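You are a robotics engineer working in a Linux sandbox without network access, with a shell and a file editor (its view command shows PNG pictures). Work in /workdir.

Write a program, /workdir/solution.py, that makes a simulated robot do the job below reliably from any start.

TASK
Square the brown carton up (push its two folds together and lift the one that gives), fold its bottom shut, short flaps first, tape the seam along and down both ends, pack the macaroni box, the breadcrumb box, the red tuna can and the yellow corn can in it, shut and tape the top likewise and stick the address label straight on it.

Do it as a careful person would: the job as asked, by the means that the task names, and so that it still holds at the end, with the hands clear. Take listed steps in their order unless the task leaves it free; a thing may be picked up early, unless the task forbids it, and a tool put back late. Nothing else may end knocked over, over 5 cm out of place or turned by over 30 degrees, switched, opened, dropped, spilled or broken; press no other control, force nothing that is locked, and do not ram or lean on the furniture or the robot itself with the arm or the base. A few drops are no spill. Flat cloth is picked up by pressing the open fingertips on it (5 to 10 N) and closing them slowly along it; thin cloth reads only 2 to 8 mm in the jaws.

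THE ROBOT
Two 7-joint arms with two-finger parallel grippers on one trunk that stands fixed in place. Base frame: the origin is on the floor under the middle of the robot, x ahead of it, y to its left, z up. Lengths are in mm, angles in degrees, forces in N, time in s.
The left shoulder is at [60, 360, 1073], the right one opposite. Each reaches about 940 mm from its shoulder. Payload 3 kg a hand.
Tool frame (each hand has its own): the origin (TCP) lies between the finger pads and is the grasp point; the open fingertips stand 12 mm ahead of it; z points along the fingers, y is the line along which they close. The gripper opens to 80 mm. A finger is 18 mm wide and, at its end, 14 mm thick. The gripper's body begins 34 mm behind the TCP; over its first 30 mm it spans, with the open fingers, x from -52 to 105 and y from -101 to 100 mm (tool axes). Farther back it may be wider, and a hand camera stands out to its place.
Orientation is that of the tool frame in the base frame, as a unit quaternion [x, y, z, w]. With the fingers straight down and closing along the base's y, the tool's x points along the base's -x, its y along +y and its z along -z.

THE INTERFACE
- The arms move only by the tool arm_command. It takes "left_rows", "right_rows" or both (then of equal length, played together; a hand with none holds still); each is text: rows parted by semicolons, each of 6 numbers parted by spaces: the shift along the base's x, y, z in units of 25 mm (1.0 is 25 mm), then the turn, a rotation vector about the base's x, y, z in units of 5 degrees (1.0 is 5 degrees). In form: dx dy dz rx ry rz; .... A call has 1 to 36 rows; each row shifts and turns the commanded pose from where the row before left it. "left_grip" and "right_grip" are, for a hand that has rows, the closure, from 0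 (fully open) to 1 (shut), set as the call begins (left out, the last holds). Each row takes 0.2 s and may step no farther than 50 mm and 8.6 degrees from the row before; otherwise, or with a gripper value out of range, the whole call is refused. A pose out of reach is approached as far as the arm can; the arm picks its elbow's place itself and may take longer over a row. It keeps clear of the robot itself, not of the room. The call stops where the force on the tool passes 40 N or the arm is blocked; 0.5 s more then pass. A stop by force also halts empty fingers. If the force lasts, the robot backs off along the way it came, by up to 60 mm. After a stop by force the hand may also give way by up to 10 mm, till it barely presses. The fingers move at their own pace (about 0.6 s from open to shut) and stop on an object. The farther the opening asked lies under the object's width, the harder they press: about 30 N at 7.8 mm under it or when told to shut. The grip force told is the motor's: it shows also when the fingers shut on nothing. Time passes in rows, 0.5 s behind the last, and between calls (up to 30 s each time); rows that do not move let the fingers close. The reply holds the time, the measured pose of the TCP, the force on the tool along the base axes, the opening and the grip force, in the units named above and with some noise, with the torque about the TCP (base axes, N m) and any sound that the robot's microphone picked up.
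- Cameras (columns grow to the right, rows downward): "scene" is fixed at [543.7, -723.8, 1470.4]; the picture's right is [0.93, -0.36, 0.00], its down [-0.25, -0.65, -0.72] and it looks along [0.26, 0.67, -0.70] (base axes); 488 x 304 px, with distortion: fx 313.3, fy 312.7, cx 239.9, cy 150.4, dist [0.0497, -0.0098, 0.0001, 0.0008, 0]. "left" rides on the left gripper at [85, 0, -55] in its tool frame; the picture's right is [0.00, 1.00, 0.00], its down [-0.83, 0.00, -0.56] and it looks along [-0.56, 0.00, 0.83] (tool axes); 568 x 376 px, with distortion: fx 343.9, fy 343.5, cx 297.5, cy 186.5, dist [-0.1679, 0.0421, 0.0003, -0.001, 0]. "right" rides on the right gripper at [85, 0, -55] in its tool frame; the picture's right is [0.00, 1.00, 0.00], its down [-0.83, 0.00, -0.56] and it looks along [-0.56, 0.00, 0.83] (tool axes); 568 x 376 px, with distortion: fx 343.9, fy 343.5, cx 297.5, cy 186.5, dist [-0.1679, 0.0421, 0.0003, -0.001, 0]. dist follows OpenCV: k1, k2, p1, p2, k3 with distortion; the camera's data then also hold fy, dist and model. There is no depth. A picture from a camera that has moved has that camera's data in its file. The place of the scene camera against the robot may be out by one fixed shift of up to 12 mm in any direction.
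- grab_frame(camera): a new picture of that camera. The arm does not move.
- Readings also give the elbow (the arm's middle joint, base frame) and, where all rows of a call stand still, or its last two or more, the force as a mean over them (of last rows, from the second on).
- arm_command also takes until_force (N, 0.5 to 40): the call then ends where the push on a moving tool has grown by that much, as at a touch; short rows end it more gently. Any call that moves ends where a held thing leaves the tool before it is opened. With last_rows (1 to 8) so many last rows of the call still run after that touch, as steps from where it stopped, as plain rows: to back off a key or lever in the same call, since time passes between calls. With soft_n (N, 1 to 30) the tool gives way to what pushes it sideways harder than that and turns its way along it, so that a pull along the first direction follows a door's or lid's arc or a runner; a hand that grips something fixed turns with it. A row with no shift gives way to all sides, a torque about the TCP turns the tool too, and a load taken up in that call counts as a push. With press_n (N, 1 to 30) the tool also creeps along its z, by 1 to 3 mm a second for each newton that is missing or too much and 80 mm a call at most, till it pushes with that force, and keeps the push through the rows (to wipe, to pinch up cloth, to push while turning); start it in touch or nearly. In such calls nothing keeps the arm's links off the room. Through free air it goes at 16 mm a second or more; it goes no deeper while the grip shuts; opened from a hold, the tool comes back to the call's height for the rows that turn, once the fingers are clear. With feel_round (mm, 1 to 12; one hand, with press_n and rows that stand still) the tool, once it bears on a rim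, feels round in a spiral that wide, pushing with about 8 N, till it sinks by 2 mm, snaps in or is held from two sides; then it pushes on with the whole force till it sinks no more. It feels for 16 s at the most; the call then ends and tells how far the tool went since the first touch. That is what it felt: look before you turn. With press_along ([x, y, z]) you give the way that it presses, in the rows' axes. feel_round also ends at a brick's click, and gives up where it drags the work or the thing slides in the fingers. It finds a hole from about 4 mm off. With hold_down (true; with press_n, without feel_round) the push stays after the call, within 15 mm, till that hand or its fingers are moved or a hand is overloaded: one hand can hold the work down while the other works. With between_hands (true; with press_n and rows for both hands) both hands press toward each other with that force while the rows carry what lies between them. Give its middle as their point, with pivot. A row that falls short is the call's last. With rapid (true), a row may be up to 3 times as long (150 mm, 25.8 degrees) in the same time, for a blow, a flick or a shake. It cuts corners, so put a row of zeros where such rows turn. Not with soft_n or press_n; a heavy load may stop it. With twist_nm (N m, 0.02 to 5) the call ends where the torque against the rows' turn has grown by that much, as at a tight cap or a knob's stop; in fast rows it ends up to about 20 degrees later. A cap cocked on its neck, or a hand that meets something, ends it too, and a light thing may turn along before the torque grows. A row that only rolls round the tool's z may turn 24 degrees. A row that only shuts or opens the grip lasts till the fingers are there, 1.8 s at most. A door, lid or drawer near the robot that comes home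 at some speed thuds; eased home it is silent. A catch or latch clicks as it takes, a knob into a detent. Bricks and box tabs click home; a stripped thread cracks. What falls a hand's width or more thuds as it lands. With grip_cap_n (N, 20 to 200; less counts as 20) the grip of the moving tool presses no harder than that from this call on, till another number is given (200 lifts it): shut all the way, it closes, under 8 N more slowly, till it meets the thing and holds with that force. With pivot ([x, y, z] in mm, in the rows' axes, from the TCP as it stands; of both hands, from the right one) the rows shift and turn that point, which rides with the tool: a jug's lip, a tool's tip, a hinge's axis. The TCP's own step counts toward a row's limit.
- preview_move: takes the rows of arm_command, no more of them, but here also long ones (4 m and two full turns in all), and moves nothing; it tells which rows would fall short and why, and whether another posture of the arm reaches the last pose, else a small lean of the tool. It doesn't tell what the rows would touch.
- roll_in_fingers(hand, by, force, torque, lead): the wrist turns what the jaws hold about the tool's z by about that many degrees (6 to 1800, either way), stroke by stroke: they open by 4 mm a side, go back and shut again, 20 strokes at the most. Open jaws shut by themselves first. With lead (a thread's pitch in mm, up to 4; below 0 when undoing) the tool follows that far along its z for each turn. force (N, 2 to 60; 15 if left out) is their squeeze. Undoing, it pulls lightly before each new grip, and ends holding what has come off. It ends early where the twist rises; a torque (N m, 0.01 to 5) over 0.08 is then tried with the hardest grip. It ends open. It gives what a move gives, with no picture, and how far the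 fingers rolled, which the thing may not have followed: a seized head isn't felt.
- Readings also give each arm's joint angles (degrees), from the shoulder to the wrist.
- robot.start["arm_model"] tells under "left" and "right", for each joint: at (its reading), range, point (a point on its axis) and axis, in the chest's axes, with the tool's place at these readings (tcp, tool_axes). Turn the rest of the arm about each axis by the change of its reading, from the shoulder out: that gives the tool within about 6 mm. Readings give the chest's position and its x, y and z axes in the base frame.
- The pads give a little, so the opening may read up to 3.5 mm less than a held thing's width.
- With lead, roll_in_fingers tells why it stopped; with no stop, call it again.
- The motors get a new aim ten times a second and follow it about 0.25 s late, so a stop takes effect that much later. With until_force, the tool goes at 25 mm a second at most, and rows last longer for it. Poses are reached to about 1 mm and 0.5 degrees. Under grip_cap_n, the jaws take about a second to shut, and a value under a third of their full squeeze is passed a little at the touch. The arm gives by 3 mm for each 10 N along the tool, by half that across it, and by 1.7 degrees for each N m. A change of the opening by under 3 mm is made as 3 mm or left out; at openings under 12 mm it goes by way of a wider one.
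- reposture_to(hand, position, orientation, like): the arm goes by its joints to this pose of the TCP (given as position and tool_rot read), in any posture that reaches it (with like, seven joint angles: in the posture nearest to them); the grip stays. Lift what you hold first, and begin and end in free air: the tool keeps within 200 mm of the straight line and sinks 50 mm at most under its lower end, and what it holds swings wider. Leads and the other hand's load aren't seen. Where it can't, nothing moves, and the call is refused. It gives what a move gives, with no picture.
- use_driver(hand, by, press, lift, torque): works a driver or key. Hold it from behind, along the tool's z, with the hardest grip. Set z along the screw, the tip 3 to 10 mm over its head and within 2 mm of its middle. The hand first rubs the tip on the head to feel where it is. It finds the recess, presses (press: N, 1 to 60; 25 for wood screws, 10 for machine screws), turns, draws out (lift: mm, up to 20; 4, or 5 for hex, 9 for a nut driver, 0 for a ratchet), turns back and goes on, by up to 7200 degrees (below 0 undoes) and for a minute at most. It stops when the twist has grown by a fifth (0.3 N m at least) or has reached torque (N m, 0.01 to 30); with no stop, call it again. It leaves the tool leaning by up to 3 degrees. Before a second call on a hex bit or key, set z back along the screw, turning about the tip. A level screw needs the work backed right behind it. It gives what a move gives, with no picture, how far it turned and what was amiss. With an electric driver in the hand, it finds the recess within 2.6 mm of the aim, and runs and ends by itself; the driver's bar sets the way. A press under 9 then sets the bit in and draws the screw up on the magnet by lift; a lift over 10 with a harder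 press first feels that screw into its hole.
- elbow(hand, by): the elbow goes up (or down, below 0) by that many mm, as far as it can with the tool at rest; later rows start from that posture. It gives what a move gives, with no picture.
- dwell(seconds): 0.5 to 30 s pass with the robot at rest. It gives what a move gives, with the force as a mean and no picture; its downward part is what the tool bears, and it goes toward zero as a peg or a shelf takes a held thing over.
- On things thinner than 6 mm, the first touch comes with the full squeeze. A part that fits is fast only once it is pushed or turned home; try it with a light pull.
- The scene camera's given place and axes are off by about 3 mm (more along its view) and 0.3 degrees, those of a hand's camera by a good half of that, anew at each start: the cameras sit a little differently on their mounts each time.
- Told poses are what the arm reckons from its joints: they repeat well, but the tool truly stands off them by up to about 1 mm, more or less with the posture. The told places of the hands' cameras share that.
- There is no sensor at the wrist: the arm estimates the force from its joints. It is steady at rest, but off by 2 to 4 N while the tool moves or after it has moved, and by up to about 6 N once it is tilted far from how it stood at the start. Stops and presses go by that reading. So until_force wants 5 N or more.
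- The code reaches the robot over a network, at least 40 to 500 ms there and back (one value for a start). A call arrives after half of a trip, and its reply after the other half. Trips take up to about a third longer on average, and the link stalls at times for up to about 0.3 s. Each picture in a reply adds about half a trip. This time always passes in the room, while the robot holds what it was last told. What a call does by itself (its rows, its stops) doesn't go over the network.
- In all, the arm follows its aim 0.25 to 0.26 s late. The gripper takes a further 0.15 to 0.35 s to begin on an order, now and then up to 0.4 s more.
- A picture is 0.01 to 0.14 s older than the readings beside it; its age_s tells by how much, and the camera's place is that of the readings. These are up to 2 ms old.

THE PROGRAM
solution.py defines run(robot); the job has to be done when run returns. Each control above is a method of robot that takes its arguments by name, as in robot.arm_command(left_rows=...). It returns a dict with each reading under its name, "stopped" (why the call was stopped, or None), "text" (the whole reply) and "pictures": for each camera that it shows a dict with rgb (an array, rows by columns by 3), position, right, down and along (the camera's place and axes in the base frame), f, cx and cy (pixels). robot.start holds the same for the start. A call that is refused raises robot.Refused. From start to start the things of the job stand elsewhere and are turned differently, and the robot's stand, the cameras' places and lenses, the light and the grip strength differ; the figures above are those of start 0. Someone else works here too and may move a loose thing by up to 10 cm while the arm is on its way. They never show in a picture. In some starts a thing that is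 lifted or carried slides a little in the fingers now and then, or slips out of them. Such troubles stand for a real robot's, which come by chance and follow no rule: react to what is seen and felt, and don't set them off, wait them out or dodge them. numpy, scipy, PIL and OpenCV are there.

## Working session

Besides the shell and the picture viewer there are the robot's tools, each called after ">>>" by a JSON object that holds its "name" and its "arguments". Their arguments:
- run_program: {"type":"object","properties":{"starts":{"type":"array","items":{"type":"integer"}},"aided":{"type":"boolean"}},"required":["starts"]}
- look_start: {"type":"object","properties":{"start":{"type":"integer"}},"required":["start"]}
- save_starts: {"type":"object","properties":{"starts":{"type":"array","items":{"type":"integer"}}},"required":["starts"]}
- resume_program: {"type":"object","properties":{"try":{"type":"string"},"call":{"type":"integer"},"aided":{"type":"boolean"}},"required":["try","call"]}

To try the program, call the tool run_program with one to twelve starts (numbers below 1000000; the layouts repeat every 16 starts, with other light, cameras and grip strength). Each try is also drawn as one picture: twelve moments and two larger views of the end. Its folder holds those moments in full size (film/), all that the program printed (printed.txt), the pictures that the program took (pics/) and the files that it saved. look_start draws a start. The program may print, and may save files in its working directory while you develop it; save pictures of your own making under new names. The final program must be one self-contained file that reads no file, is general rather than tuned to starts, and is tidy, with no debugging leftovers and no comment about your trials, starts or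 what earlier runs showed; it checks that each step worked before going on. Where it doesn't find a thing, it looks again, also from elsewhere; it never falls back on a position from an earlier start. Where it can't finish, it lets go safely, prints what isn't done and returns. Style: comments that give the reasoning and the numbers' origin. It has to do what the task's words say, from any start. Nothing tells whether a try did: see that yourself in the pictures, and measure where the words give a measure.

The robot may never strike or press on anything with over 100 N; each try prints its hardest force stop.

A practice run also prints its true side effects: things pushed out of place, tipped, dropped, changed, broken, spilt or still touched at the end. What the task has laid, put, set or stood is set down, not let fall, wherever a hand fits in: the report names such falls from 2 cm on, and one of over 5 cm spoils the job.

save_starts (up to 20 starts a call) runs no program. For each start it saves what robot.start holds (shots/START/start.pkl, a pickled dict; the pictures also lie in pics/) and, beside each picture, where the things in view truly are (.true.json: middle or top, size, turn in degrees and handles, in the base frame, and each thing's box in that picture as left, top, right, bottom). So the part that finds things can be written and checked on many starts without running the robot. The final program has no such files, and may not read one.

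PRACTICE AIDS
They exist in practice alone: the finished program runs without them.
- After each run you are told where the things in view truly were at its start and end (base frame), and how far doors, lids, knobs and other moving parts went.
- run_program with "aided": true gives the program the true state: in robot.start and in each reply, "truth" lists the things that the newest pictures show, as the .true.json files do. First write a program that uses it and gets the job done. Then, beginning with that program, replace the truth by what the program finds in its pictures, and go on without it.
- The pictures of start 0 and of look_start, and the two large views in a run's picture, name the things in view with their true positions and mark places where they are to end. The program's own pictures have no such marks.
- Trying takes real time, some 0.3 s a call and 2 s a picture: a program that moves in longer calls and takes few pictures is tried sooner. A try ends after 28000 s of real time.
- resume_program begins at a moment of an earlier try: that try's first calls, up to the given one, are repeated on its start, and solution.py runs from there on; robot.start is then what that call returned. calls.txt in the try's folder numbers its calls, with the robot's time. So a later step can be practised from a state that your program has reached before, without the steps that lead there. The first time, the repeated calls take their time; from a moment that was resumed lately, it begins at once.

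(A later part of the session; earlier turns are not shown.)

View /tmp/ends.png

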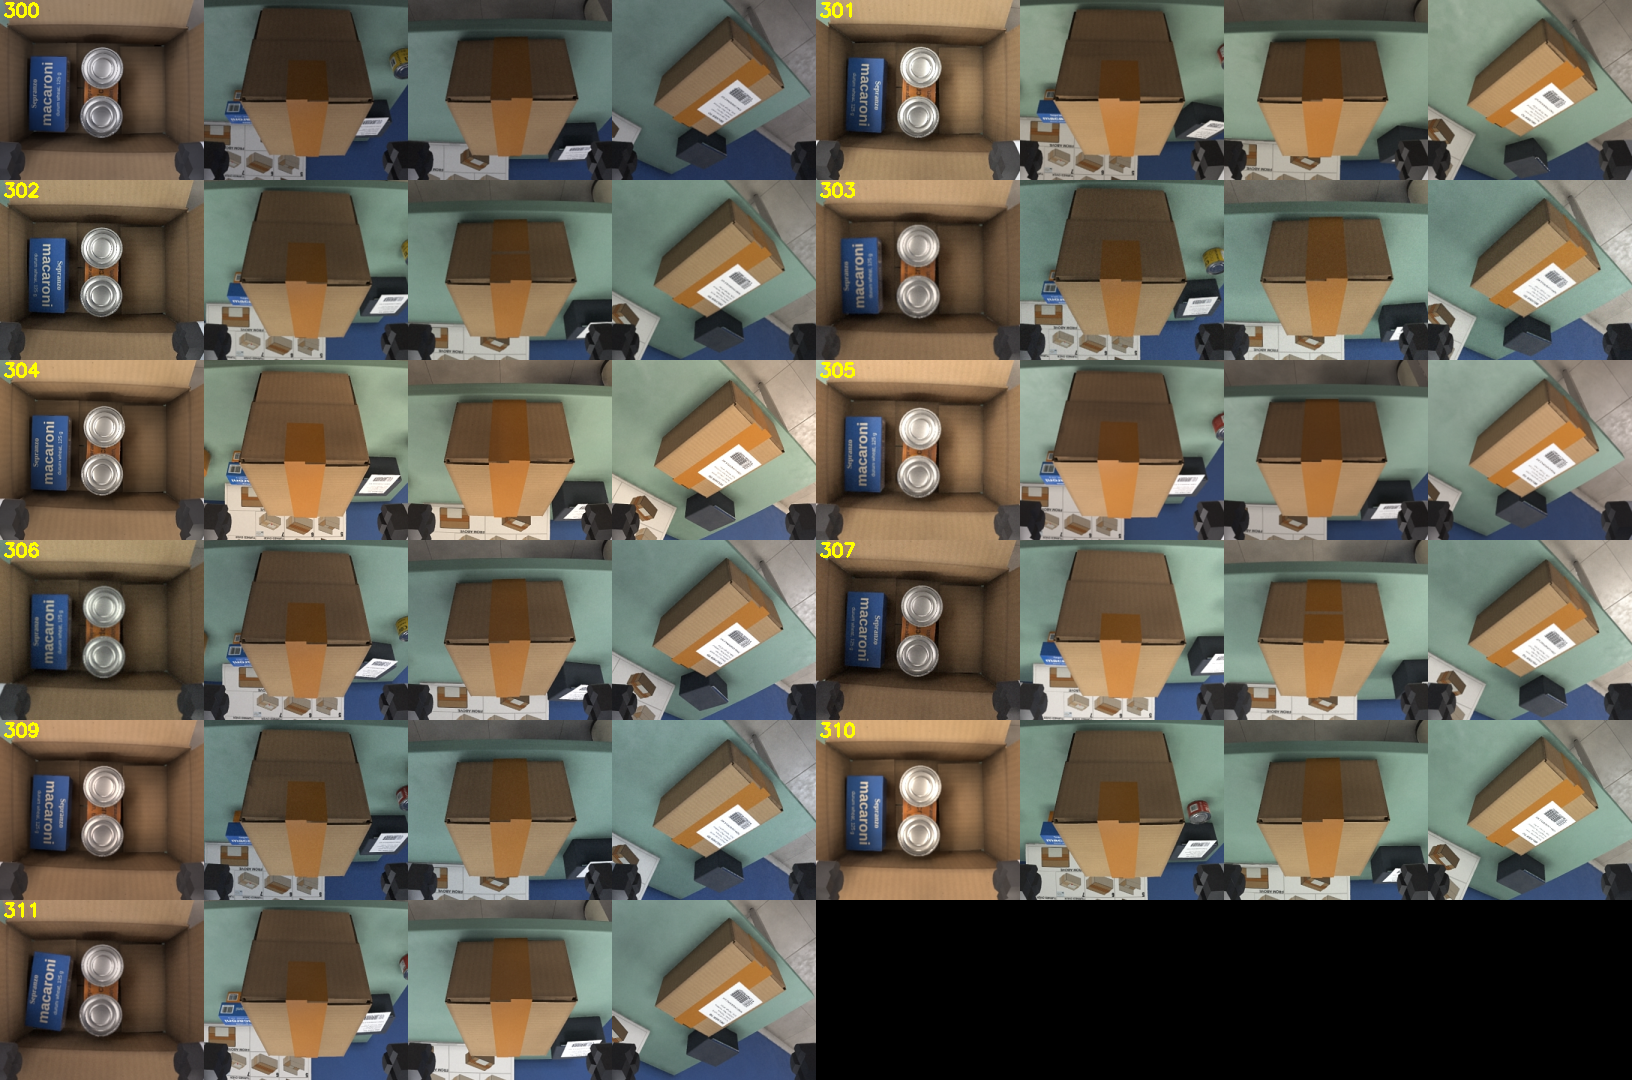

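```bash
cd /workdir; dev/final; cp solution.py /tmp/final_v3.py; timeout 500 dev/d 2>&1 | tail -4; cmp solution.py /tmp/final_v3.py && echo same
```

```text
1851 lines, longest 125
layout 12 t883 348 69 work [ 668 -175] shif tuna >[586 23]; slide [-65 27] y19 {'brea': 3}; pull brea >[ 864 -364]; shif brea >[ 828 -320]; pull maca >[ 864 -192]; shif m
layout 13 t875 348 69 work [ 668 -175] shif corn >[586 113]; slide [-57 41] y-5 {'tape': 0}; pull brea >[ 848 -275]; shif brea >[ 828 -320]; pull maca >[ 854 -114]; shif 
layout 14 t860 339 67 work [ 668 -175] shif corn >[691 63]; slide [-55 3] y0 ; shif brea >[ 828 -320]; pull maca >[ 835 -194]; shif maca >[ 828 -320]
layout 15 t889 348 69 work [ 668 -175] shif tuna >[646 63]; slide [-24 0] y-15 ; pull brea >[ 849 -284]; shif brea >[ 828 -320]; pull maca >[ 849 -145]; shif maca >[ 828 
same
```

>>> {"name": "run_program", "arguments": {"starts": [313,314,315,316,317,318,319,320,321,322,323,324]}}

```text
start 313: the program ran to its end; ended at 1009 s after 364 calls; force stops 0; side effects: none; picture: runs/095_start313/film.png
truly, at the start (base frame, mm): brown carton middle [723.0, -200.0, 752.0], turned -101.0 degrees; macaroni box middle [915.0, -171.0, 770.0], turned -85.0 degrees; brown carton inside top [679.0, -191.0, 828.0], turned -101.0 degrees; breadcrumb box middle [902.0, -356.0, 767.0], turned -27.0 degrees; red tuna can middle [761.0, -2.0, 769.0], turned -95.0 degrees; yellow corn can middle [658.0, 84.0, 771.0], turned -166.0 degrees; address label middle [905.0, 82.0, 825.0], turned -79.0 degrees; brown carton back bottom flap middle [608.0, -330.0, 761.0], turned to 0.0 degrees (shut 90.0, open 0.0); brown carton right bottom flap middle [605.0, -365.0, 754.0], turned to -0.0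 degrees (shut 90.0, open 0.0); brown carton back wall middle [695.0, -347.0, 761.0], turned to 178.0 degrees (shut 90.0, open 0.0); brown carton right wall middle [688.0, -382.0, 754.0], turned to 2.0 degrees (shut 90.0, open 0.0); brown carton front bottom flap middle [636.0, -183.0, 752.0], turned to 0.0 degrees (shut 90.0, open 0.0); brown carton left bottom flap middle [646.0, -149.0, 758.0], turned to 0.0 degrees (shut 90.0, open 0.0); brown carton back top flap middle [782.0, -364.0, 761.0], turned to 0.0 degrees (shut 90.0, open 0.0); brown carton left wall middle [730.0, -165.0, 758.0], turned to 2.0 degrees (shut 90.0, open 0.0); red tape gun middle [746.0, -553.0, 779.0], turned 11.0 degrees
truly, at the end (base frame, mm): brown carton middle [661.0, -250.0, 802.0], turned 178.0 degrees; address label middle [663.0, -139.0, 855.0], turned -92.0 degrees; brown carton right top flap middle [588.0, -170.0, 849.0], turned to 89.9 degrees (shut 90.0, open 0.0); brown carton back top flap middle [660.0, -135.0, 853.0], turned to 90.2 degrees (shut 90.0, open 0.0); brown carton front top flap middle [663.0, -212.0, 853.0], turned to 90.2 degrees (shut 90.0, open 0.0); brown carton right wall middle [550.0, -170.0, 802.0], turned to 88.1 degrees (shut 90.0, open 0.0); brown carton back wall middle [662.0, -97.0, 802.0], turned to 91.9 degrees (shut 90.0, open 0.0); brown carton left top flap middle [735.0, -177.0, 849.0], turned to 89.9 degrees (shut 90.0, open 0.0); brown carton left wall middle [773.0, -177.0, 802.0], turned to 88.1 degrees (shut 90.0, open 0.0)
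truly, parts that move: brown carton back bottom flap turns from 90 (shut) to 0 (open) degrees: 0 at the start, -62.2 to 90.3 on the way, 90 at the end; brown carton right bottom flap turns from 90 (shut) to 0 (open) degrees: -0 at the start, -1.4 to 127.4 on the way, 89.7 at the end; brown carton back wall turns from 90 (shut) to 0 (open) degrees: 178 at the start, 45 to 178 on the way, 91.9 at the end; brown carton right wall turns from 90 (shut) to 0 (open) degrees: 2 at the start, 2 to 135 on the way, 88.1 at the end; brown carton front bottom flap turns from 90 (shut) to 0 (open) degrees: 0 at the start, -62.9 to 90.3 on the way, 90 at the end; brown carton left bottom flap turns from 90 (shut) to 0 (open) degrees: 0 at the start, 0 to 125.3 on the way, 89.7 at the end; brown carton back top flap turns from 90 (shut) to 0 (open) degrees: 0 at the start, -81.8 to 90.3 on the way, 90.2 at the end; brown carton left wall turns from 90 (shut) to 0 (open) degrees: 2 at the start, 2 to 135 on the way, 88.1 at the end
The carton is packed, taped and labelled.

start 314: the program ran to its end; ended at 897 s after 368 calls; force stops 0; side effects: none; picture: runs/095_start314/film.png
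truly, at the start (base frame, mm): brown carton middle [723.0, -175.0, 752.0], turned -90.0 degrees; macaroni box middle [918.0, -100.0, 770.0], turned -87.0 degrees; brown carton inside top [678.0, -175.0, 828.0], turned -90.0 degrees; breadcrumb box middle [916.0, -215.0, 767.0], turned -178.0 degrees; red tuna can middle [691.0, 9.0, 769.0], turned -167.0 degrees; yellow corn can middle [601.0, -8.0, 771.0], turned 174.0 degrees; address label middle [848.0, 95.0, 825.0], turned -90.0 degrees; brown carton back bottom flap middle [634.0, -325.0, 761.0], turned to 0.0 degrees (shut 90.0, open 0.0); brown carton back wall middle [723.0, -325.0, 761.0], turned to 178.0 degrees (shut 90.0, open 0.0); brown carton front bottom flap middle [634.0, -175.0, 752.0], turned to 0.0 degrees (shut 90.0, open 0.0); brown carton left bottom flap middle [638.0, -140.0, 758.0], turned to 0.0 degrees (shut 90.0, open 0.0); brown carton back top flap middle [812.0, -325.0, 761.0], turned to 0.0 degrees (shut 90.0, open 0.0); brown carton left wall middle [723.0, -140.0, 758.0], turned to 2.0 degrees (shut 90.0, open 0.0); red tape gun middle [747.0, -546.0, 779.0], turned 10.0 degrees; brown carton front top flap middle [812.0, -175.0, 752.0], turned to 0.0 degrees (shut 90.0, open 0.0); brown carton left top flap middle [808.0, -140.0, 758.0], turned to 0.0 degrees (shut 90.0, open 0.0)
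truly, at the end (base frame, mm): brown carton middle [680.0, -250.0, 802.0], turned 178.0 degrees; address label middle [678.0, -141.0, 855.0], turned -92.0 degrees; brown carton right top flap middle [605.0, -170.0, 849.0], turned to 89.8 degrees (shut 90.0, open 0.0); brown carton back top flap middle [676.0, -135.0, 853.0], turned to 90.1 degrees (shut 90.0, open 0.0); brown carton front top flap middle [681.0, -212.0, 853.0], turned to 90.1 degrees (shut 90.0, open 0.0); brown carton right wall middle [567.0, -170.0, 802.0], turned to 87.5 degrees (shut 90.0, open 0.0); brown carton back wall middle [678.0, -97.0, 802.0], turned to 92.5 degrees (shut 90.0, open 0.0); brown carton left top flap middle [752.0, -177.0, 849.0], turned to 89.8 degrees (shut 90.0, open 0.0); brown carton back bottom flap middle [676.0, -135.0, 752.0], turned to 90.0 degrees (shut 90.0, open 0.0); brown carton left wall middle [790.0, -177.0, 802.0], turned to 87.5 degrees (shut 90.0, open 0.0)
truly, parts that move: brown carton back bottom flap turns from 90 (shut) to 0 (open) degrees: 0 at the start, -62.5 to 90.3 on the way, 90 at the end; brown carton back wall turns from 90 (shut) to 0 (open) degrees: 178 at the start, 45 to 178 on the way, 92.5 at the end; brown carton front bottom flap turns from 90 (shut) to 0 (open) degrees: 0 at the start, -63.4 to 90.3 on the way, 90 at the end; brown carton left bottom flap turns from 90 (shut) to 0 (open) degrees: 0 at the start, 0 to 127.2 on the way, 89.7 at the end; brown carton back top flap turns from 90 (shut) to 0 (open) degrees: 0 at the start, -82.9 to 90.3 on the way, 90.1 at the end; brown carton left wall turns from 90 (shut) to 0 (open) degrees: 2 at the start, 2 to 135 on the way, 87.5 at the end; brown carton front top flap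 turns from 90 (shut) to 0 (open) degrees: 0 at the start, -82.9 to 90.3 on the way, 90.1 at the end; brown carton left top flap turns from 90 (shut) to 0 (open) degrees: 0 at the start, 0 to 112.5 on the way, 89.8 at the end
The carton is packed, taped and labelled.

start 315: the program ran to its end; ended at 237 s after 95 calls; force stops 0; side effects: none; picture: runs/095_start315/film.png
truly, at the start (base frame, mm): brown carton middle [723.0, -125.0, 752.0], turned -90.0 degrees; macaroni box middle [917.0, -98.0, 770.0], turned 162.0 degrees; brown carton inside top [678.0, -125.0, 828.0], turned -90.0 degrees; breadcrumb box middle [922.0, -239.0, 767.0], turned 145.0 degrees; red tuna can middle [578.0, 109.0, 769.0], turned 2.0 degrees; yellow corn can middle [645.0, 199.0, 771.0], turned 38.0 degrees; address label middle [848.0, 145.0, 825.0], turned -90.0 degrees; brown carton back bottom flap middle [634.0, -275.0, 761.0], turned to 0.0 degrees (shut 90.0, open 0.0); brown carton right bottom flap middle [638.0, -310.0, 754.0], turned to -0.0 degrees (shut 90.0, open 0.0); brown carton front bottom flap middle [634.0, -125.0, 752.0], turned to 0.0 degrees (shut 90.0, open 0.0); brown carton left bottom flap middle [638.0, -90.0, 758.0], turned to 0.0 degrees (shut 90.0, open 0.0); brown carton back wall middle [723.0, -275.0, 761.0], turned to 178.0 degrees (shut 90.0, open 0.0); label feeder middle [874.0, 145.0, 787.0], turned -90.0 degrees; brown carton left wall middle [723.0, -90.0, 758.0], turned to 2.0 degrees (shut 90.0, open 0.0); brown carton back top flap middle [812.0, -275.0, 761.0], turned to 0.0 degrees (shut 90.0, open 0.0); red tape gun middle [747.0, -496.0, 779.0], turned 10.0 degrees
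truly, at the end (base frame, mm): brown carton middle [665.0, -204.0, 876.0], turned 0.0 degrees; macaroni box middle [830.0, -267.0, 804.0], turned -94.0 degrees; brown carton inside top [665.0, -127.0, 921.0], turned 0.0 degrees; breadcrumb box middle [825.0, -269.0, 767.0], turned -90.0 degrees; red tuna can middle [578.0, 109.0, 769.0], turned 2.0 degrees; yellow corn can middle [645.0, 199.0, 771.0], turned 38.0 degrees; address label middle [848.0, 145.0, 825.0], turned -90.0 degrees; brown carton front bottom flap middle [665.0, -204.0, 965.0], turned to 0.0 degrees (shut 90.0, open 0.0); brown carton back bottom flap middle [672.0, -50.0, 965.0], turned to 0.0 degrees (shut 90.0, open 0.0); brown carton back wall middle [672.0, -50.0, 876.0], turned to 92.6 degrees (shut 90.0, open 0.0); brown carton left bottom flap middle [594.0, -128.0, 932.0], turned to 76.9 degrees (shut 90.0, open 0.0); brown carton left wall middle [557.0, -127.0, 876.0], turned to 87.4 degrees (shut 90.0, open 0.0); red tape gun middle [747.0, -496.0, 779.0], turned 10.0 degrees; brown carton front top flap middle [665.0, -203.0, 788.0], turned to 0.5 degrees (shut 90.0, open 0.0); brown carton back top flap middle [672.0, -51.0, 788.0], turned to 0.6 degrees (shut 90.0, open 0.0); brown carton right bottom flap middle [743.0, -125.0, 932.0], turned to 77.2 degrees (shut 90.0, open 0.0)
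truly, parts that move: brown carton back bottom flap turns from 90 (shut) to 0 (open) degrees: 0 at the start, 0 to 0 on the way, 0 at the end; brown carton right bottom flap turns from 90 (shut) to 0 (open) degrees: -0 at the start, -1.3 to 128 on the way, 77.2 at the end; brown carton front bottom flap turns from 90 (shut) to 0 (open) degrees: 0 at the start, -0.1 to 0 on the way, 0 at the end; brown carton left bottom flap turns from 90 (shut) to 0 (open) degrees: 0 at the start, 0 to 127.7 on the way, 76.9 at the end; brown carton back wall turns from 90 (shut) to 0 (open) degrees: 178 at the start, 45 to 178 on the way, 92.6 at the end; brown carton left wall turns from 90 (shut) to 0 (open) degrees: 2 at the start, 2 to 135 on the way, 87.4 at the end; brown carton back top flap turns from 90 (shut) to 0 (open) degrees: 0 at the start, 0 to 1.2 on the way, 0.6 at the end; brown carton front top flap turns from 90 (shut) to 0 (open) degrees: 0 at the start, 0 to 1.3 on the way, 0.5 at the end
Could not shut the bottom: stopped in row 3 (right hand): the arm was blocked; the commanded pose is now the measured one.
Not done: shut the bottom; tape the bottom; stand it upright; open its top wide; pack the macaroni box; pack the breadcrumb box; pack the tuna can; pack the corn can; shut the top; tape the top; stick the label on.

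start 316: the program ran to its end; ended at 965 s after 386 calls; force stops 0; side effects: none; picture: runs/095_start316/film.png
truly, at the start (base frame, mm): brown carton middle [709.0, -301.0, 752.0], turned -71.0 degrees; macaroni box middle [929.0, -192.0, 770.0], turned -105.0 degrees; brown carton inside top [667.0, -316.0, 828.0], turned -71.0 degrees; breadcrumb box middle [927.0, -381.0, 767.0], turned -129.0 degrees; red tuna can middle [639.0, -111.0, 769.0], turned 110.0 degrees; yellow corn can middle [671.0, 27.0, 771.0], turned -119.0 degrees; address label middle [875.0, -5.0, 825.0], turned -88.0 degrees; brown carton left bottom flap middle [618.0, -296.0, 758.0], turned to 0.0 degrees (shut 90.0, open 0.0); brown carton front bottom flap middle [626.0, -330.0, 752.0], turned to 0.0 degrees (shut 90.0, open 0.0); brown carton back bottom flap middle [675.0, -472.0, 761.0], turned to 0.0 degrees (shut 90.0, open 0.0); brown carton left wall middle [698.0, -268.0, 758.0], turned to 2.0 degrees (shut 90.0, open 0.0); brown carton right bottom flap middle [690.0, -504.0, 754.0], turned to -0.0 degrees (shut 90.0, open 0.0); brown carton back wall middle [759.0, -443.0, 761.0], turned to 178.0 degrees (shut 90.0, open 0.0); label feeder middle [901.0, -4.0, 787.0], turned -88.0 degrees; brown carton left top flap middle [778.0, -240.0, 758.0], turned to 0.0 degrees (shut 90.0, open 0.0); brown carton front top flap middle [793.0, -272.0, 752.0], turned to 0.0 degrees (shut 90.0, open 0.0)
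truly, at the end (base frame, mm): brown carton middle [684.0, -252.0, 802.0], turned 179.0 degrees; address label middle [683.0, -141.0, 855.0], turned -91.0 degrees; brown carton right top flap middle [609.0, -172.0, 849.0], turned to 89.8 degrees (shut 90.0, open 0.0); brown carton back top flap middle [681.0, -137.0, 853.0], turned to 90.1 degrees (shut 90.0, open 0.0); brown carton front top flap middle [685.0, -214.0, 853.0], turned to 90.1 degrees (shut 90.0, open 0.0); brown carton right wall middle [571.0, -173.0, 802.0], turned to 87.6 degrees (shut 90.0, open 0.0); brown carton back wall middle [682.0, -99.0, 802.0], turned to 92.4 degrees (shut 90.0, open 0.0); brown carton left top flap middle [757.0, -179.0, 849.0], turned to 89.8 degrees (shut 90.0, open 0.0); brown carton left wall middle [795.0, -178.0, 802.0], turned to 87.6 degrees (shut 90.0, open 0.0)
truly, parts that move: brown carton left bottom flap turns from 90 (shut) to 0 (open) degrees: 0 at the start, 0 to 128 on the way, 89.7 at the end; brown carton front bottom flap turns from 90 (shut) to 0 (open) degrees: 0 at the start, -63.7 to 90.3 on the way, 90 at the end; brown carton back bottom flap turns from 90 (shut) to 0 (open) degrees: 0 at the start, -63 to 90.3 on the way, 90 at the end; brown carton left wall turns from 90 (shut) to 0 (open) degrees: 2 at the start, 2 to 135 on the way, 87.6 at the end; brown carton right bottom flap turns from 90 (shut) to 0 (open) degrees: -0 at the start, -0.8 to 125.7 on the way, 89.7 at the end; brown carton back wall turns from 90 (shut) to 0 (open) degrees: 178 at the start, 45 to 178 on the way, 92.4 at the end; brown carton left top flap turns from 90 (shut) to 0 (open) degrees: 0 at the start, 0 to 112.7 on the way, 89.8 at the end; brown carton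 front top flap turns from 90 (shut) to 0 (open) degrees: 0 at the start, -82.3 to 90.3 on the way, 90.1 at the end
The left hand has lost what it held.
The left hand has lost what it held.
The carton is packed, taped and labelled.

start 317: the program ran to its end; ended at 860 s after 360 calls; force stops 0; side effects: none; picture: runs/095_start317/film.png
truly, at the start (base frame, mm): brown carton middle [732.0, -185.0, 752.0], turned -95.0 degrees; macaroni box middle [910.0, -82.0, 770.0], turned 84.0 degrees; brown carton inside top [688.0, -181.0, 828.0], turned -95.0 degrees; breadcrumb box middle [894.0, -228.0, 767.0], turned 75.0 degrees; red tuna can middle [649.0, 52.0, 769.0], turned 90.0 degrees; yellow corn can middle [742.0, -1.0, 771.0], turned 24.0 degrees; address label middle [902.0, 77.0, 825.0], turned -109.0 degrees; brown carton back bottom flap middle [630.0, -326.0, 761.0], turned to 0.0 degrees (shut 90.0, open 0.0); brown carton right bottom flap middle [630.0, -361.0, 754.0], turned to -0.0 degrees (shut 90.0, open 0.0); brown carton back wall middle [718.0, -334.0, 761.0], turned to 178.0 degrees (shut 90.0, open 0.0); brown carton right wall middle [715.0, -369.0, 754.0], turned to 2.0 degrees (shut 90.0, open 0.0); brown carton front bottom flap middle [644.0, -177.0, 752.0], turned to 0.0 degrees (shut 90.0, open 0.0); brown carton left bottom flap middle [651.0, -142.0, 758.0], turned to 0.0 degrees (shut 90.0, open 0.0); brown carton back top flap middle [806.0, -343.0, 761.0], turned to 0.0 degrees (shut 90.0, open 0.0); brown carton left wall middle [735.0, -150.0, 758.0], turned to 2.0 degrees (shut 90.0, open 0.0); red tape gun middle [742.0, -518.0, 779.0], turned 9.0 degrees
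truly, at the end (base frame, mm): brown carton middle [678.0, -250.0, 802.0], turned 178.0 degrees; address label middle [678.0, -140.0, 855.0], turned -92.0 degrees; brown carton right top flap middle [604.0, -170.0, 849.0], turned to 89.9 degrees (shut 90.0, open 0.0); brown carton back top flap middle [676.0, -134.0, 853.0], turned to 90.2 degrees (shut 90.0, open 0.0); brown carton front top flap middle [680.0, -212.0, 853.0], turned to 90.2 degrees (shut 90.0, open 0.0); brown carton right wall middle [566.0, -170.0, 802.0], turned to 87.7 degrees (shut 90.0, open 0.0); brown carton back wall middle [677.0, -96.0, 802.0], turned to 92.3 degrees (shut 90.0, open 0.0); brown carton left top flap middle [751.0, -176.0, 849.0], turned to 89.9 degrees (shut 90.0, open 0.0); brown carton left wall middle [790.0, -176.0, 802.0], turned to 87.7 degrees (shut 90.0, open 0.0)
truly, parts that move: brown carton back bottom flap turns from 90 (shut) to 0 (open) degrees: 0 at the start, -62.3 to 90.3 on the way, 90 at the end; brown carton right bottom flap turns from 90 (shut) to 0 (open) degrees: -0 at the start, -2.4 to 128.2 on the way, 89.7 at the end; brown carton back wall turns from 90 (shut) to 0 (open) degrees: 178 at the start, 45 to 178 on the way, 92.3 at the end; brown carton right wall turns from 90 (shut) to 0 (open) degrees: 2 at the start, 2 to 135 on the way, 87.7 at the end; brown carton front bottom flap turns from 90 (shut) to 0 (open) degrees: 0 at the start, -63.1 to 90.3 on the way, 90 at the end; brown carton left bottom flap turns from 90 (shut) to 0 (open) degrees: 0 at the start, 0 to 124.4 on the way, 89.7 at the end; brown carton back top flap turns from 90 (shut) to 0 (open) degrees: 0 at the start, -82.1 to 90.3 on the way, 90.2 at the end; brown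 carton left wall turns from 90 (shut) to 0 (open) degrees: 2 at the start, 2 to 135 on the way, 87.7 at the end
The carton is packed, taped and labelled.

start 318: the program ran to its end; ended at 909 s after 383 calls; force stops 0; side effects: none; picture: runs/095_start318/film.png
truly, at the start (base frame, mm): brown carton middle [723.0, -225.0, 752.0], turned -90.0 degrees; macaroni box middle [900.0, -194.0, 770.0], turned 89.0 degrees; brown carton inside top [678.0, -225.0, 828.0], turned -90.0 degrees; breadcrumb box middle [900.0, -381.0, 767.0], turned 116.0 degrees; red tuna can middle [606.0, 68.0, 769.0], turned 83.0 degrees; yellow corn can middle [596.0, -59.0, 771.0], turned -109.0 degrees; address label middle [848.0, 45.0, 825.0], turned -90.0 degrees; brown carton back bottom flap middle [634.0, -375.0, 761.0], turned to 0.0 degrees (shut 90.0, open 0.0); brown carton right bottom flap middle [638.0, -410.0, 754.0], turned to -0.0 degrees (shut 90.0, open 0.0); brown carton front bottom flap middle [634.0, -225.0, 752.0], turned to 0.0 degrees (shut 90.0, open 0.0); brown carton left bottom flap middle [638.0, -190.0, 758.0], turned to 0.0 degrees (shut 90.0, open 0.0); label feeder middle [874.0, 45.0, 787.0], turned -90.0 degrees; brown carton back wall middle [723.0, -375.0, 761.0], turned to 178.0 degrees (shut 90.0, open 0.0); brown carton left wall middle [723.0, -190.0, 758.0], turned to 2.0 degrees (shut 90.0, open 0.0)
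truly, at the end (base frame, mm): brown carton middle [669.0, -251.0, 802.0], turned 178.0 degrees; address label middle [668.0, -140.0, 855.0], turned -92.0 degrees; brown carton right top flap middle [595.0, -170.0, 849.0], turned to 89.9 degrees (shut 90.0, open 0.0); brown carton back top flap middle [666.0, -135.0, 853.0], turned to 90.2 degrees (shut 90.0, open 0.0); brown carton front top flap middle [670.0, -212.0, 853.0], turned to 90.2 degrees (shut 90.0, open 0.0); brown carton right wall middle [556.0, -170.0, 802.0], turned to 87.5 degrees (shut 90.0, open 0.0); brown carton back wall middle [667.0, -97.0, 802.0], turned to 92.5 degrees (shut 90.0, open 0.0); brown carton left top flap middle [742.0, -177.0, 849.0], turned to 89.9 degrees (shut 90.0, open 0.0); brown carton left wall middle [780.0, -177.0, 802.0], turned to 87.5 degrees (shut 90.0, open 0.0)
truly, parts that move: brown carton back bottom flap turns from 90 (shut) to 0 (open) degrees: 0 at the start, -62.7 to 90.3 on the way, 90 at the end; brown carton right bottom flap turns from 90 (shut) to 0 (open) degrees: -0 at the start, -1 to 127.4 on the way, 89.7 at the end; brown carton front bottom flap turns from 90 (shut) to 0 (open) degrees: 0 at the start, -63.4 to 90.3 on the way, 90 at the end; brown carton left bottom flap turns from 90 (shut) to 0 (open) degrees: 0 at the start, 0 to 125 on the way, 89.7 at the end; brown carton back wall turns from 90 (shut) to 0 (open) degrees: 178 at the start, 45 to 178 on the way, 92.5 at the end; brown carton left wall turns from 90 (shut) to 0 (open) degrees: 2 at the start, 2 to 135 on the way, 87.5 at the end; brown carton back top flap turns from 90 (shut) to 0 (open) degrees: 0 at the start, -81.9 to 90.3 on the way, 90.2 at the end; brown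 carton left top flap turns from 90 (shut) to 0 (open) degrees: 0 at the start, 0 to 112.7 on the way, 89.9 at the end
The carton is packed, taped and labelled.

start 319: the program ran to its end; ended at 930 s after 362 calls; force stops 0; side effects: none; picture: runs/095_start319/film.png
truly, at the start (base frame, mm): brown carton middle [711.0, -248.0, 752.0], turned -105.0 degrees; macaroni box middle [895.0, -99.0, 770.0], turned -86.0 degrees; brown carton inside top [668.0, -236.0, 828.0], turned -105.0 degrees; breadcrumb box middle [905.0, -250.0, 767.0], turned -78.0 degrees; red tuna can middle [766.0, -46.0, 769.0], turned 28.0 degrees; yellow corn can middle [737.0, 47.0, 771.0], turned 3.0 degrees; address label middle [878.0, 41.0, 825.0], turned -83.0 degrees; brown carton back bottom flap middle [587.0, -370.0, 761.0], turned to 0.0 degrees (shut 90.0, open 0.0); brown carton right bottom flap middle [582.0, -405.0, 754.0], turned to -0.0 degrees (shut 90.0, open 0.0); label feeder middle [904.0, 44.0, 787.0], turned -83.0 degrees; brown carton front bottom flap middle [625.0, -225.0, 752.0], turned to 0.0 degrees (shut 90.0, open 0.0); brown carton back wall middle [673.0, -393.0, 761.0], turned to 178.0 degrees (shut 90.0, open 0.0); brown carton left bottom flap middle [638.0, -192.0, 758.0], turned to 0.0 degrees (shut 90.0, open 0.0); brown carton left wall middle [720.0, -214.0, 758.0], turned to 2.0 degrees (shut 90.0, open 0.0)
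truly, at the end (base frame, mm): brown carton middle [659.0, -252.0, 802.0], turned 179.0 degrees; address label middle [656.0, -140.0, 855.0], turned -91.0 degrees; brown carton right top flap middle [584.0, -172.0, 849.0], turned to 89.9 degrees (shut 90.0, open 0.0); brown carton back top flap middle [655.0, -137.0, 853.0], turned to 90.2 degrees (shut 90.0, open 0.0); brown carton front top flap middle [660.0, -214.0, 853.0], turned to 90.2 degrees (shut 90.0, open 0.0); brown carton right wall middle [545.0, -173.0, 802.0], turned to 87.5 degrees (shut 90.0, open 0.0); brown carton back wall middle [656.0, -99.0, 802.0], turned to 92.5 degrees (shut 90.0, open 0.0); brown carton left top flap middle [731.0, -179.0, 849.0], turned to 89.9 degrees (shut 90.0, open 0.0); brown carton back bottom flap middle [655.0, -137.0, 752.0], turned to 90.0 degrees (shut 90.0, open 0.0); brown carton left wall middle [769.0, -178.0, 802.0], turned to 87.5 degrees (shut 90.0, open 0.0)
truly, parts that move: brown carton back bottom flap turns from 90 (shut) to 0 (open) degrees: 0 at the start, -63 to 90.3 on the way, 90 at the end; brown carton right bottom flap turns from 90 (shut) to 0 (open) degrees: -0 at the start, -1.3 to 126.8 on the way, 89.7 at the end; brown carton front bottom flap turns from 90 (shut) to 0 (open) degrees: 0 at the start, -63.2 to 90.3 on the way, 90 at the end; brown carton back wall turns from 90 (shut) to 0 (open) degrees: 178 at the start, 45 to 178 on the way, 92.5 at the end; brown carton left bottom flap turns from 90 (shut) to 0 (open) degrees: 0 at the start, 0 to 125.6 on the way, 89.7 at the end; brown carton left wall turns from 90 (shut) to 0 (open) degrees: 2 at the start, 2 to 135 on the way, 87.5 at the end; brown carton back top flap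 turns from 90 (shut) to 0 (open) degrees: 0 at the start, -82.9 to 90.3 on the way, 90.2 at the end; brown carton front top flap turns from 90 (shut) to 0 (open) degrees: 0 at the start, -82.1 to 90.3 on the way, 90.2 at the end
The carton is packed, taped and labelled.

start 320: the program ran to its end; ended at 1000 s after 353 calls; force stops 0; side effects: none; picture: runs/095_start320/film.png
truly, at the start (base frame, mm): brown carton middle [718.0, -132.0, 752.0], turned -92.0 degrees; macaroni box middle [911.0, -155.0, 770.0], turned 178.0 degrees; brown carton inside top [673.0, -130.0, 828.0], turned -92.0 degrees; breadcrumb box middle [900.0, -293.0, 767.0], turned -114.0 degrees; red tuna can middle [740.0, 151.0, 769.0], turned 91.0 degrees; yellow corn can middle [752.0, 65.0, 771.0], turned -135.0 degrees; address label middle [853.0, 63.0, 825.0], turned -94.0 degrees; brown carton back bottom flap middle [623.0, -278.0, 761.0], turned to 0.0 degrees (shut 90.0, open 0.0); brown carton back wall middle [711.0, -281.0, 761.0], turned to 178.0 degrees (shut 90.0, open 0.0); brown carton front bottom flap middle [629.0, -128.0, 752.0], turned to 0.0 degrees (shut 90.0, open 0.0); red tape gun middle [772.0, -467.0, 779.0], turned 15.0 degrees; label feeder middle [879.0, 61.0, 787.0], turned -94.0 degrees; brown carton left bottom flap middle [634.0, -93.0, 758.0], turned to 0.0 degrees (shut 90.0, open 0.0); brown carton back top flap middle [800.0, -285.0, 761.0], turned to 0.0 degrees (shut 90.0, open 0.0); brown carton left wall middle [719.0, -96.0, 758.0], turned to 2.0 degrees (shut 90.0, open 0.0)
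truly, at the end (base frame, mm): brown carton middle [678.0, -211.0, 802.0], turned 178.0 degrees; address label middle [677.0, -100.0, 855.0], turned -92.0 degrees; brown carton right top flap middle [604.0, -130.0, 849.0], turned to 89.8 degrees (shut 90.0, open 0.0); brown carton back top flap middle [676.0, -95.0, 853.0], turned to 90.1 degrees (shut 90.0, open 0.0); brown carton front top flap middle [680.0, -173.0, 853.0], turned to 90.1 degrees (shut 90.0, open 0.0); brown carton right wall middle [566.0, -130.0, 802.0], turned to 87.5 degrees (shut 90.0, open 0.0); brown carton back wall middle [677.0, -57.0, 802.0], turned to 92.5 degrees (shut 90.0, open 0.0); brown carton left top flap middle [751.0, -138.0, 849.0], turned to 89.8 degrees (shut 90.0, open 0.0); brown carton left wall middle [790.0, -138.0, 802.0], turned to 87.5 degrees (shut 90.0, open 0.0)
truly, parts that move: brown carton back bottom flap turns from 90 (shut) to 0 (open) degrees: 0 at the start, -62.4 to 90.3 on the way, 90 at the end; brown carton back wall turns from 90 (shut) to 0 (open) degrees: 178 at the start, 45 to 178 on the way, 92.5 at the end; brown carton front bottom flap turns from 90 (shut) to 0 (open) degrees: 0 at the start, -64.3 to 90.3 on the way, 90 at the end; brown carton left bottom flap turns from 90 (shut) to 0 (open) degrees: 0 at the start, 0 to 127.4 on the way, 89.7 at the end; brown carton back top flap turns from 90 (shut) to 0 (open) degrees: 0 at the start, -82.6 to 90.3 on the way, 90.1 at the end; brown carton left wall turns from 90 (shut) to 0 (open) degrees: 2 at the start, 2 to 135 on the way, 87.5 at the end; brown carton left top flap turns from 90 (shut) to 0 (open) degrees: 0 at the start, 0 to 114.1 on the way, 89.8 at the end; brown carton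 front top flap turns from 90 (shut) to 0 (open) degrees: 0 at the start, -83.4 to 90.3 on the way, 90.1 at the end
The carton is packed, taped and labelled.

start 321: the program ran to its end; ended at 903 s after 376 calls; force stops 0; side effects: none; picture: runs/095_start321/film.png
truly, at the start (base frame, mm): brown carton middle [723.0, -275.0, 752.0], turned -90.0 degrees; macaroni box middle [915.0, -227.0, 770.0], turned -168.0 degrees; brown carton inside top [678.0, -275.0, 828.0], turned -90.0 degrees; breadcrumb box middle [909.0, -411.0, 767.0], turned -99.0 degrees; red tuna can middle [589.0, -2.0, 769.0], turned 174.0 degrees; yellow corn can middle [741.0, -17.0, 771.0], turned 44.0 degrees; address label middle [848.0, -5.0, 825.0], turned -90.0 degrees; brown carton back bottom flap middle [634.0, -425.0, 761.0], turned to 0.0 degrees (shut 90.0, open 0.0); brown carton right bottom flap middle [638.0, -460.0, 754.0], turned to -0.0 degrees (shut 90.0, open 0.0); brown carton front bottom flap middle [634.0, -275.0, 752.0], turned to 0.0 degrees (shut 90.0, open 0.0); brown carton left bottom flap middle [638.0, -240.0, 758.0], turned to 0.0 degrees (shut 90.0, open 0.0); brown carton back wall middle [723.0, -425.0, 761.0], turned to 178.0 degrees (shut 90.0, open 0.0); brown carton left wall middle [723.0, -240.0, 758.0], turned to 2.0 degrees (shut 90.0, open 0.0)
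truly, at the end (base frame, mm): brown carton middle [668.0, -252.0, 802.0], turned 179.0 degrees; address label middle [665.0, -141.0, 855.0], turned -91.0 degrees; brown carton right top flap middle [593.0, -172.0, 849.0], turned to 89.9 degrees (shut 90.0, open 0.0); brown carton back top flap middle [664.0, -136.0, 853.0], turned to 90.2 degrees (shut 90.0, open 0.0); brown carton front top flap middle [669.0, -213.0, 853.0], turned to 90.2 degrees (shut 90.0, open 0.0); brown carton right wall middle [555.0, -172.0, 802.0], turned to 87.5 degrees (shut 90.0, open 0.0); brown carton back wall middle [665.0, -98.0, 802.0], turned to 92.5 degrees (shut 90.0, open 0.0); brown carton left top flap middle [740.0, -178.0, 849.0], turned to 89.9 degrees (shut 90.0, open 0.0); brown carton left wall middle [778.0, -177.0, 802.0], turned to 87.5 degrees (shut 90.0, open 0.0)
truly, parts that move: brown carton back bottom flap turns from 90 (shut) to 0 (open) degrees: 0 at the start, -62 to 90.3 on the way, 90 at the end; brown carton right bottom flap turns from 90 (shut) to 0 (open) degrees: -0 at the start, -1.3 to 125.6 on the way, 89.7 at the end; brown carton front bottom flap turns from 90 (shut) to 0 (open) degrees: 0 at the start, -62 to 90.3 on the way, 90 at the end; brown carton left bottom flap turns from 90 (shut) to 0 (open) degrees: 0 at the start, 0 to 126 on the way, 89.7 at the end; brown carton back wall turns from 90 (shut) to 0 (open) degrees: 178 at the start, 45 to 178 on the way, 92.5 at the end; brown carton left wall turns from 90 (shut) to 0 (open) degrees: 2 at the start, 2 to 135 on the way, 87.5 at the end; brown carton back top flap turns from 90 (shut) to 0 (open) degrees: 0 at the start, -81.7 to 90.3 on the way, 90.2 at the end; brown carton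 left top flap turns from 90 (shut) to 0 (open) degrees: 0 at the start, 0 to 110.2 on the way, 89.9 at the end
The right hand has lost what it held.
The carton is packed, taped and labelled.

start 322: the program ran to its end; ended at 929 s after 377 calls; force stops 0; side effects: none; picture: runs/095_start322/film.png
truly, at the start (base frame, mm): brown carton middle [688.0, -141.0, 752.0], turned -74.0 degrees; macaroni box middle [721.0, 25.0, 770.0], turned 3.0 degrees; brown carton inside top [646.0, -153.0, 828.0], turned -74.0 degrees; breadcrumb box middle [924.0, -219.0, 767.0], turned 150.0 degrees; red tuna can middle [631.0, 216.0, 769.0], turned 33.0 degrees; yellow corn can middle [762.0, 115.0, 771.0], turned -27.0 degrees; address label middle [879.0, 51.0, 825.0], turned -105.0 degrees; brown carton back bottom flap middle [646.0, -310.0, 761.0], turned to 0.0 degrees (shut 90.0, open 0.0); brown carton front bottom flap middle [603.0, -166.0, 752.0], turned to 0.0 degrees (shut 90.0, open 0.0); brown carton left bottom flap middle [597.0, -131.0, 758.0], turned to 0.0 degrees (shut 90.0, open 0.0); brown carton back wall middle [731.0, -284.0, 761.0], turned to 178.0 degrees (shut 90.0, open 0.0); brown carton left wall middle [678.0, -107.0, 758.0], turned to 2.0 degrees (shut 90.0, open 0.0); brown carton back top flap middle [816.0, -259.0, 761.0], turned to 0.0 degrees (shut 90.0, open 0.0); brown carton front top flap middle [774.0, -116.0, 752.0], turned to 0.0 degrees (shut 90.0, open 0.0); brown carton left top flap middle [760.0, -83.0, 758.0], turned to 0.0 degrees (shut 90.0, open 0.0); red tape gun middle [776.0, -485.0, 779.0], turned 14.0 degrees
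truly, at the end (base frame, mm): brown carton middle [675.0, -217.0, 802.0], turned 178.0 degrees; address label middle [673.0, -107.0, 855.0], turned -90.0 degrees; brown carton right top flap middle [600.0, -137.0, 849.0], turned to 89.9 degrees (shut 90.0, open 0.0); brown carton back top flap middle [672.0, -102.0, 853.0], turned to 90.2 degrees (shut 90.0, open 0.0); brown carton front top flap middle [676.0, -179.0, 853.0], turned to 90.2 degrees (shut 90.0, open 0.0); brown carton right wall middle [562.0, -137.0, 802.0], turned to 87.5 degrees (shut 90.0, open 0.0); brown carton back wall middle [673.0, -64.0, 802.0], turned to 92.5 degrees (shut 90.0, open 0.0); brown carton left top flap middle [747.0, -144.0, 849.0], turned to 89.9 degrees (shut 90.0, open 0.0); brown carton left wall middle [785.0, -144.0, 802.0], turned to 87.5 degrees (shut 90.0, open 0.0)
truly, parts that move: brown carton back bottom flap turns from 90 (shut) to 0 (open) degrees: 0 at the start, -62.7 to 90.3 on the way, 90 at the end; brown carton front bottom flap turns from 90 (shut) to 0 (open) degrees: 0 at the start, -63.9 to 90.3 on the way, 90 at the end; brown carton left bottom flap turns from 90 (shut) to 0 (open) degrees: 0 at the start, 0 to 127.5 on the way, 89.7 at the end; brown carton back wall turns from 90 (shut) to 0 (open) degrees: 178 at the start, 45 to 178 on the way, 92.5 at the end; brown carton left wall turns from 90 (shut) to 0 (open) degrees: 2 at the start, 2 to 135 on the way, 87.5 at the end; brown carton back top flap turns from 90 (shut) to 0 (open) degrees: 0 at the start, -83.1 to 90.3 on the way, 90.2 at the end; brown carton front top flap turns from 90 (shut) to 0 (open) degrees: 0 at the start, -82.4 to 90.3 on the way, 90.2 at the end; brown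 carton left top flap turns from 90 (shut) to 0 (open) degrees: 0 at the start, 0 to 113.3 on the way, 89.9 at the end
The carton is packed, taped and labelled.

start 323: the program ran to its end; ended at 924 s after 356 calls; force stops 0; side effects: none; picture: runs/095_start323/film.png
truly, at the start (base frame, mm): brown carton middle [723.0, -25.0, 752.0], turned -90.0 degrees; macaroni box middle [893.0, 37.0, 770.0], turned 79.0 degrees; brown carton inside top [678.0, -25.0, 828.0], turned -90.0 degrees; breadcrumb box middle [928.0, -194.0, 767.0], turned -89.0 degrees; red tuna can middle [689.0, 276.0, 769.0], turned 143.0 degrees; yellow corn can middle [588.0, 251.0, 771.0], turned 16.0 degrees; address label middle [848.0, 245.0, 825.0], turned -90.0 degrees; brown carton back bottom flap middle [634.0, -175.0, 761.0], turned to 0.0 degrees (shut 90.0, open 0.0); brown carton right bottom flap middle [638.0, -210.0, 754.0], turned to -0.0 degrees (shut 90.0, open 0.0); brown carton back wall middle [723.0, -175.0, 761.0], turned to 178.0 degrees (shut 90.0, open 0.0); brown carton right wall middle [723.0, -210.0, 754.0], turned to 2.0 degrees (shut 90.0, open 0.0); brown carton front bottom flap middle [634.0, -25.0, 752.0], turned to 0.0 degrees (shut 90.0, open 0.0); brown carton back top flap middle [812.0, -175.0, 761.0], turned to 0.0 degrees (shut 90.0, open 0.0); brown carton left bottom flap middle [638.0, 10.0, 758.0], turned to 0.0 degrees (shut 90.0, open 0.0); brown carton right top flap middle [808.0, -210.0, 754.0], turned to -0.0 degrees (shut 90.0, open 0.0); brown carton left wall middle [723.0, 10.0, 758.0], turned to 2.0 degrees (shut 90.0, open 0.0)
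truly, at the end (base frame, mm): brown carton middle [672.0, -97.0, 802.0], turned 178.0 degrees; address label middle [671.0, 15.0, 855.0], turned -92.0 degrees; brown carton right top flap middle [598.0, -16.0, 849.0], turned to 89.8 degrees (shut 90.0, open 0.0); brown carton back top flap middle [670.0, 19.0, 853.0], turned to 90.1 degrees (shut 90.0, open 0.0); brown carton front top flap middle [673.0, -59.0, 853.0], turned to 90.1 degrees (shut 90.0, open 0.0); brown carton right wall middle [560.0, -16.0, 802.0], turned to 87.6 degrees (shut 90.0, open 0.0); brown carton back wall middle [671.0, 57.0, 802.0], turned to 92.4 degrees (shut 90.0, open 0.0); brown carton left top flap middle [745.0, -24.0, 849.0], turned to 89.8 degrees (shut 90.0, open 0.0); brown carton left wall middle [783.0, -24.0, 802.0], turned to 87.6 degrees (shut 90.0, open 0.0)
truly, parts that move: brown carton back bottom flap turns from 90 (shut) to 0 (open) degrees: 0 at the start, -63.4 to 90.3 on the way, 90 at the end; brown carton right bottom flap turns from 90 (shut) to 0 (open) degrees: -0 at the start, -0 to 128 on the way, 89.7 at the end; brown carton back wall turns from 90 (shut) to 0 (open) degrees: 178 at the start, 45 to 178 on the way, 92.4 at the end; brown carton right wall turns from 90 (shut) to 0 (open) degrees: 2 at the start, 2 to 135 on the way, 87.6 at the end; brown carton front bottom flap turns from 90 (shut) to 0 (open) degrees: 0 at the start, -64.2 to 90.3 on the way, 90 at the end; brown carton back top flap turns from 90 (shut) to 0 (open) degrees: 0 at the start, -83 to 90.3 on the way, 90.1 at the end; brown carton left bottom flap turns from 90 (shut) to 0 (open) degrees: 0 at the start, 0 to 124.6 on the way, 89.7 at the end; brown carton right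 top flap turns from 90 (shut) to 0 (open) degrees: -0 at the start, -1.1 to 114.4 on the way, 89.8 at the end
The carton is packed, taped and labelled.

start 324: the program ran to its end; ended at 934 s after 366 calls; force stops 0; side effects: none; picture: runs/095_start324/film.png
truly, at the start (base frame, mm): brown carton middle [723.0, -325.0, 752.0], turned -90.0 degrees; macaroni box middle [924.0, -263.0, 770.0], turned -142.0 degrees; brown carton inside top [678.0, -325.0, 828.0], turned -90.0 degrees; breadcrumb box middle [924.0, -450.0, 767.0], turned 175.0 degrees; red tuna can middle [765.0, -9.0, 769.0], turned 10.0 degrees; yellow corn can middle [605.0, -130.0, 771.0], turned -32.0 degrees; address label middle [848.0, -55.0, 825.0], turned -90.0 degrees; label feeder middle [874.0, -55.0, 787.0], turned -90.0 degrees; brown carton back bottom flap middle [634.0, -475.0, 761.0], turned to 0.0 degrees (shut 90.0, open 0.0); brown carton right bottom flap middle [638.0, -510.0, 754.0], turned to -0.0 degrees (shut 90.0, open 0.0); brown carton front bottom flap middle [634.0, -325.0, 752.0], turned to 0.0 degrees (shut 90.0, open 0.0); brown carton left bottom flap middle [638.0, -290.0, 758.0], turned to 0.0 degrees (shut 90.0, open 0.0); brown carton left wall middle [723.0, -290.0, 758.0], turned to 2.0 degrees (shut 90.0, open 0.0); brown carton back wall middle [723.0, -475.0, 761.0], turned to 178.0 degrees (shut 90.0, open 0.0)
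truly, at the end (base frame, mm): brown carton middle [672.0, -266.0, 802.0], turned 179.0 degrees; address label middle [668.0, -155.0, 855.0], turned -91.0 degrees; brown carton right top flap middle [597.0, -186.0, 849.0], turned to 89.9 degrees (shut 90.0, open 0.0); brown carton back top flap middle [668.0, -151.0, 853.0], turned to 90.2 degrees (shut 90.0, open 0.0); brown carton front top flap middle [673.0, -228.0, 853.0], turned to 90.2 degrees (shut 90.0, open 0.0); brown carton right wall middle [559.0, -187.0, 802.0], turned to 87.5 degrees (shut 90.0, open 0.0); brown carton back wall middle [669.0, -112.0, 802.0], turned to 92.5 degrees (shut 90.0, open 0.0); brown carton left top flap middle [744.0, -192.0, 849.0], turned to 89.9 degrees (shut 90.0, open 0.0); brown carton left wall middle [782.0, -192.0, 802.0], turned to 87.5 degrees (shut 90.0, open 0.0)
truly, parts that move: brown carton back bottom flap turns from 90 (shut) to 0 (open) degrees: 0 at the start, -62.3 to 90.3 on the way, 90 at the end; brown carton right bottom flap turns from 90 (shut) to 0 (open) degrees: -0 at the start, -1 to 127.7 on the way, 89.7 at the end; brown carton front bottom flap turns from 90 (shut) to 0 (open) degrees: 0 at the start, -63.8 to 90.3 on the way, 90 at the end; brown carton left bottom flap turns from 90 (shut) to 0 (open) degrees: 0 at the start, 0 to 125.1 on the way, 89.7 at the end; brown carton left wall turns from 90 (shut) to 0 (open) degrees: 2 at the start, 2 to 135 on the way, 87.5 at the end; brown carton back wall turns from 90 (shut) to 0 (open) degrees: 178 at the start, 45 to 178 on the way, 92.5 at the end; brown carton left top flap turns from 90 (shut) to 0 (open) degrees: 0 at the start, 0 to 113.6 on the way, 89.9 at the end; brown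 carton back top flap turns from 90 (shut) to 0 (open) degrees: 0 at the start, -82.4 to 90.3 on the way, 90.2 at the end
The carton is packed, taped and labelled.
```

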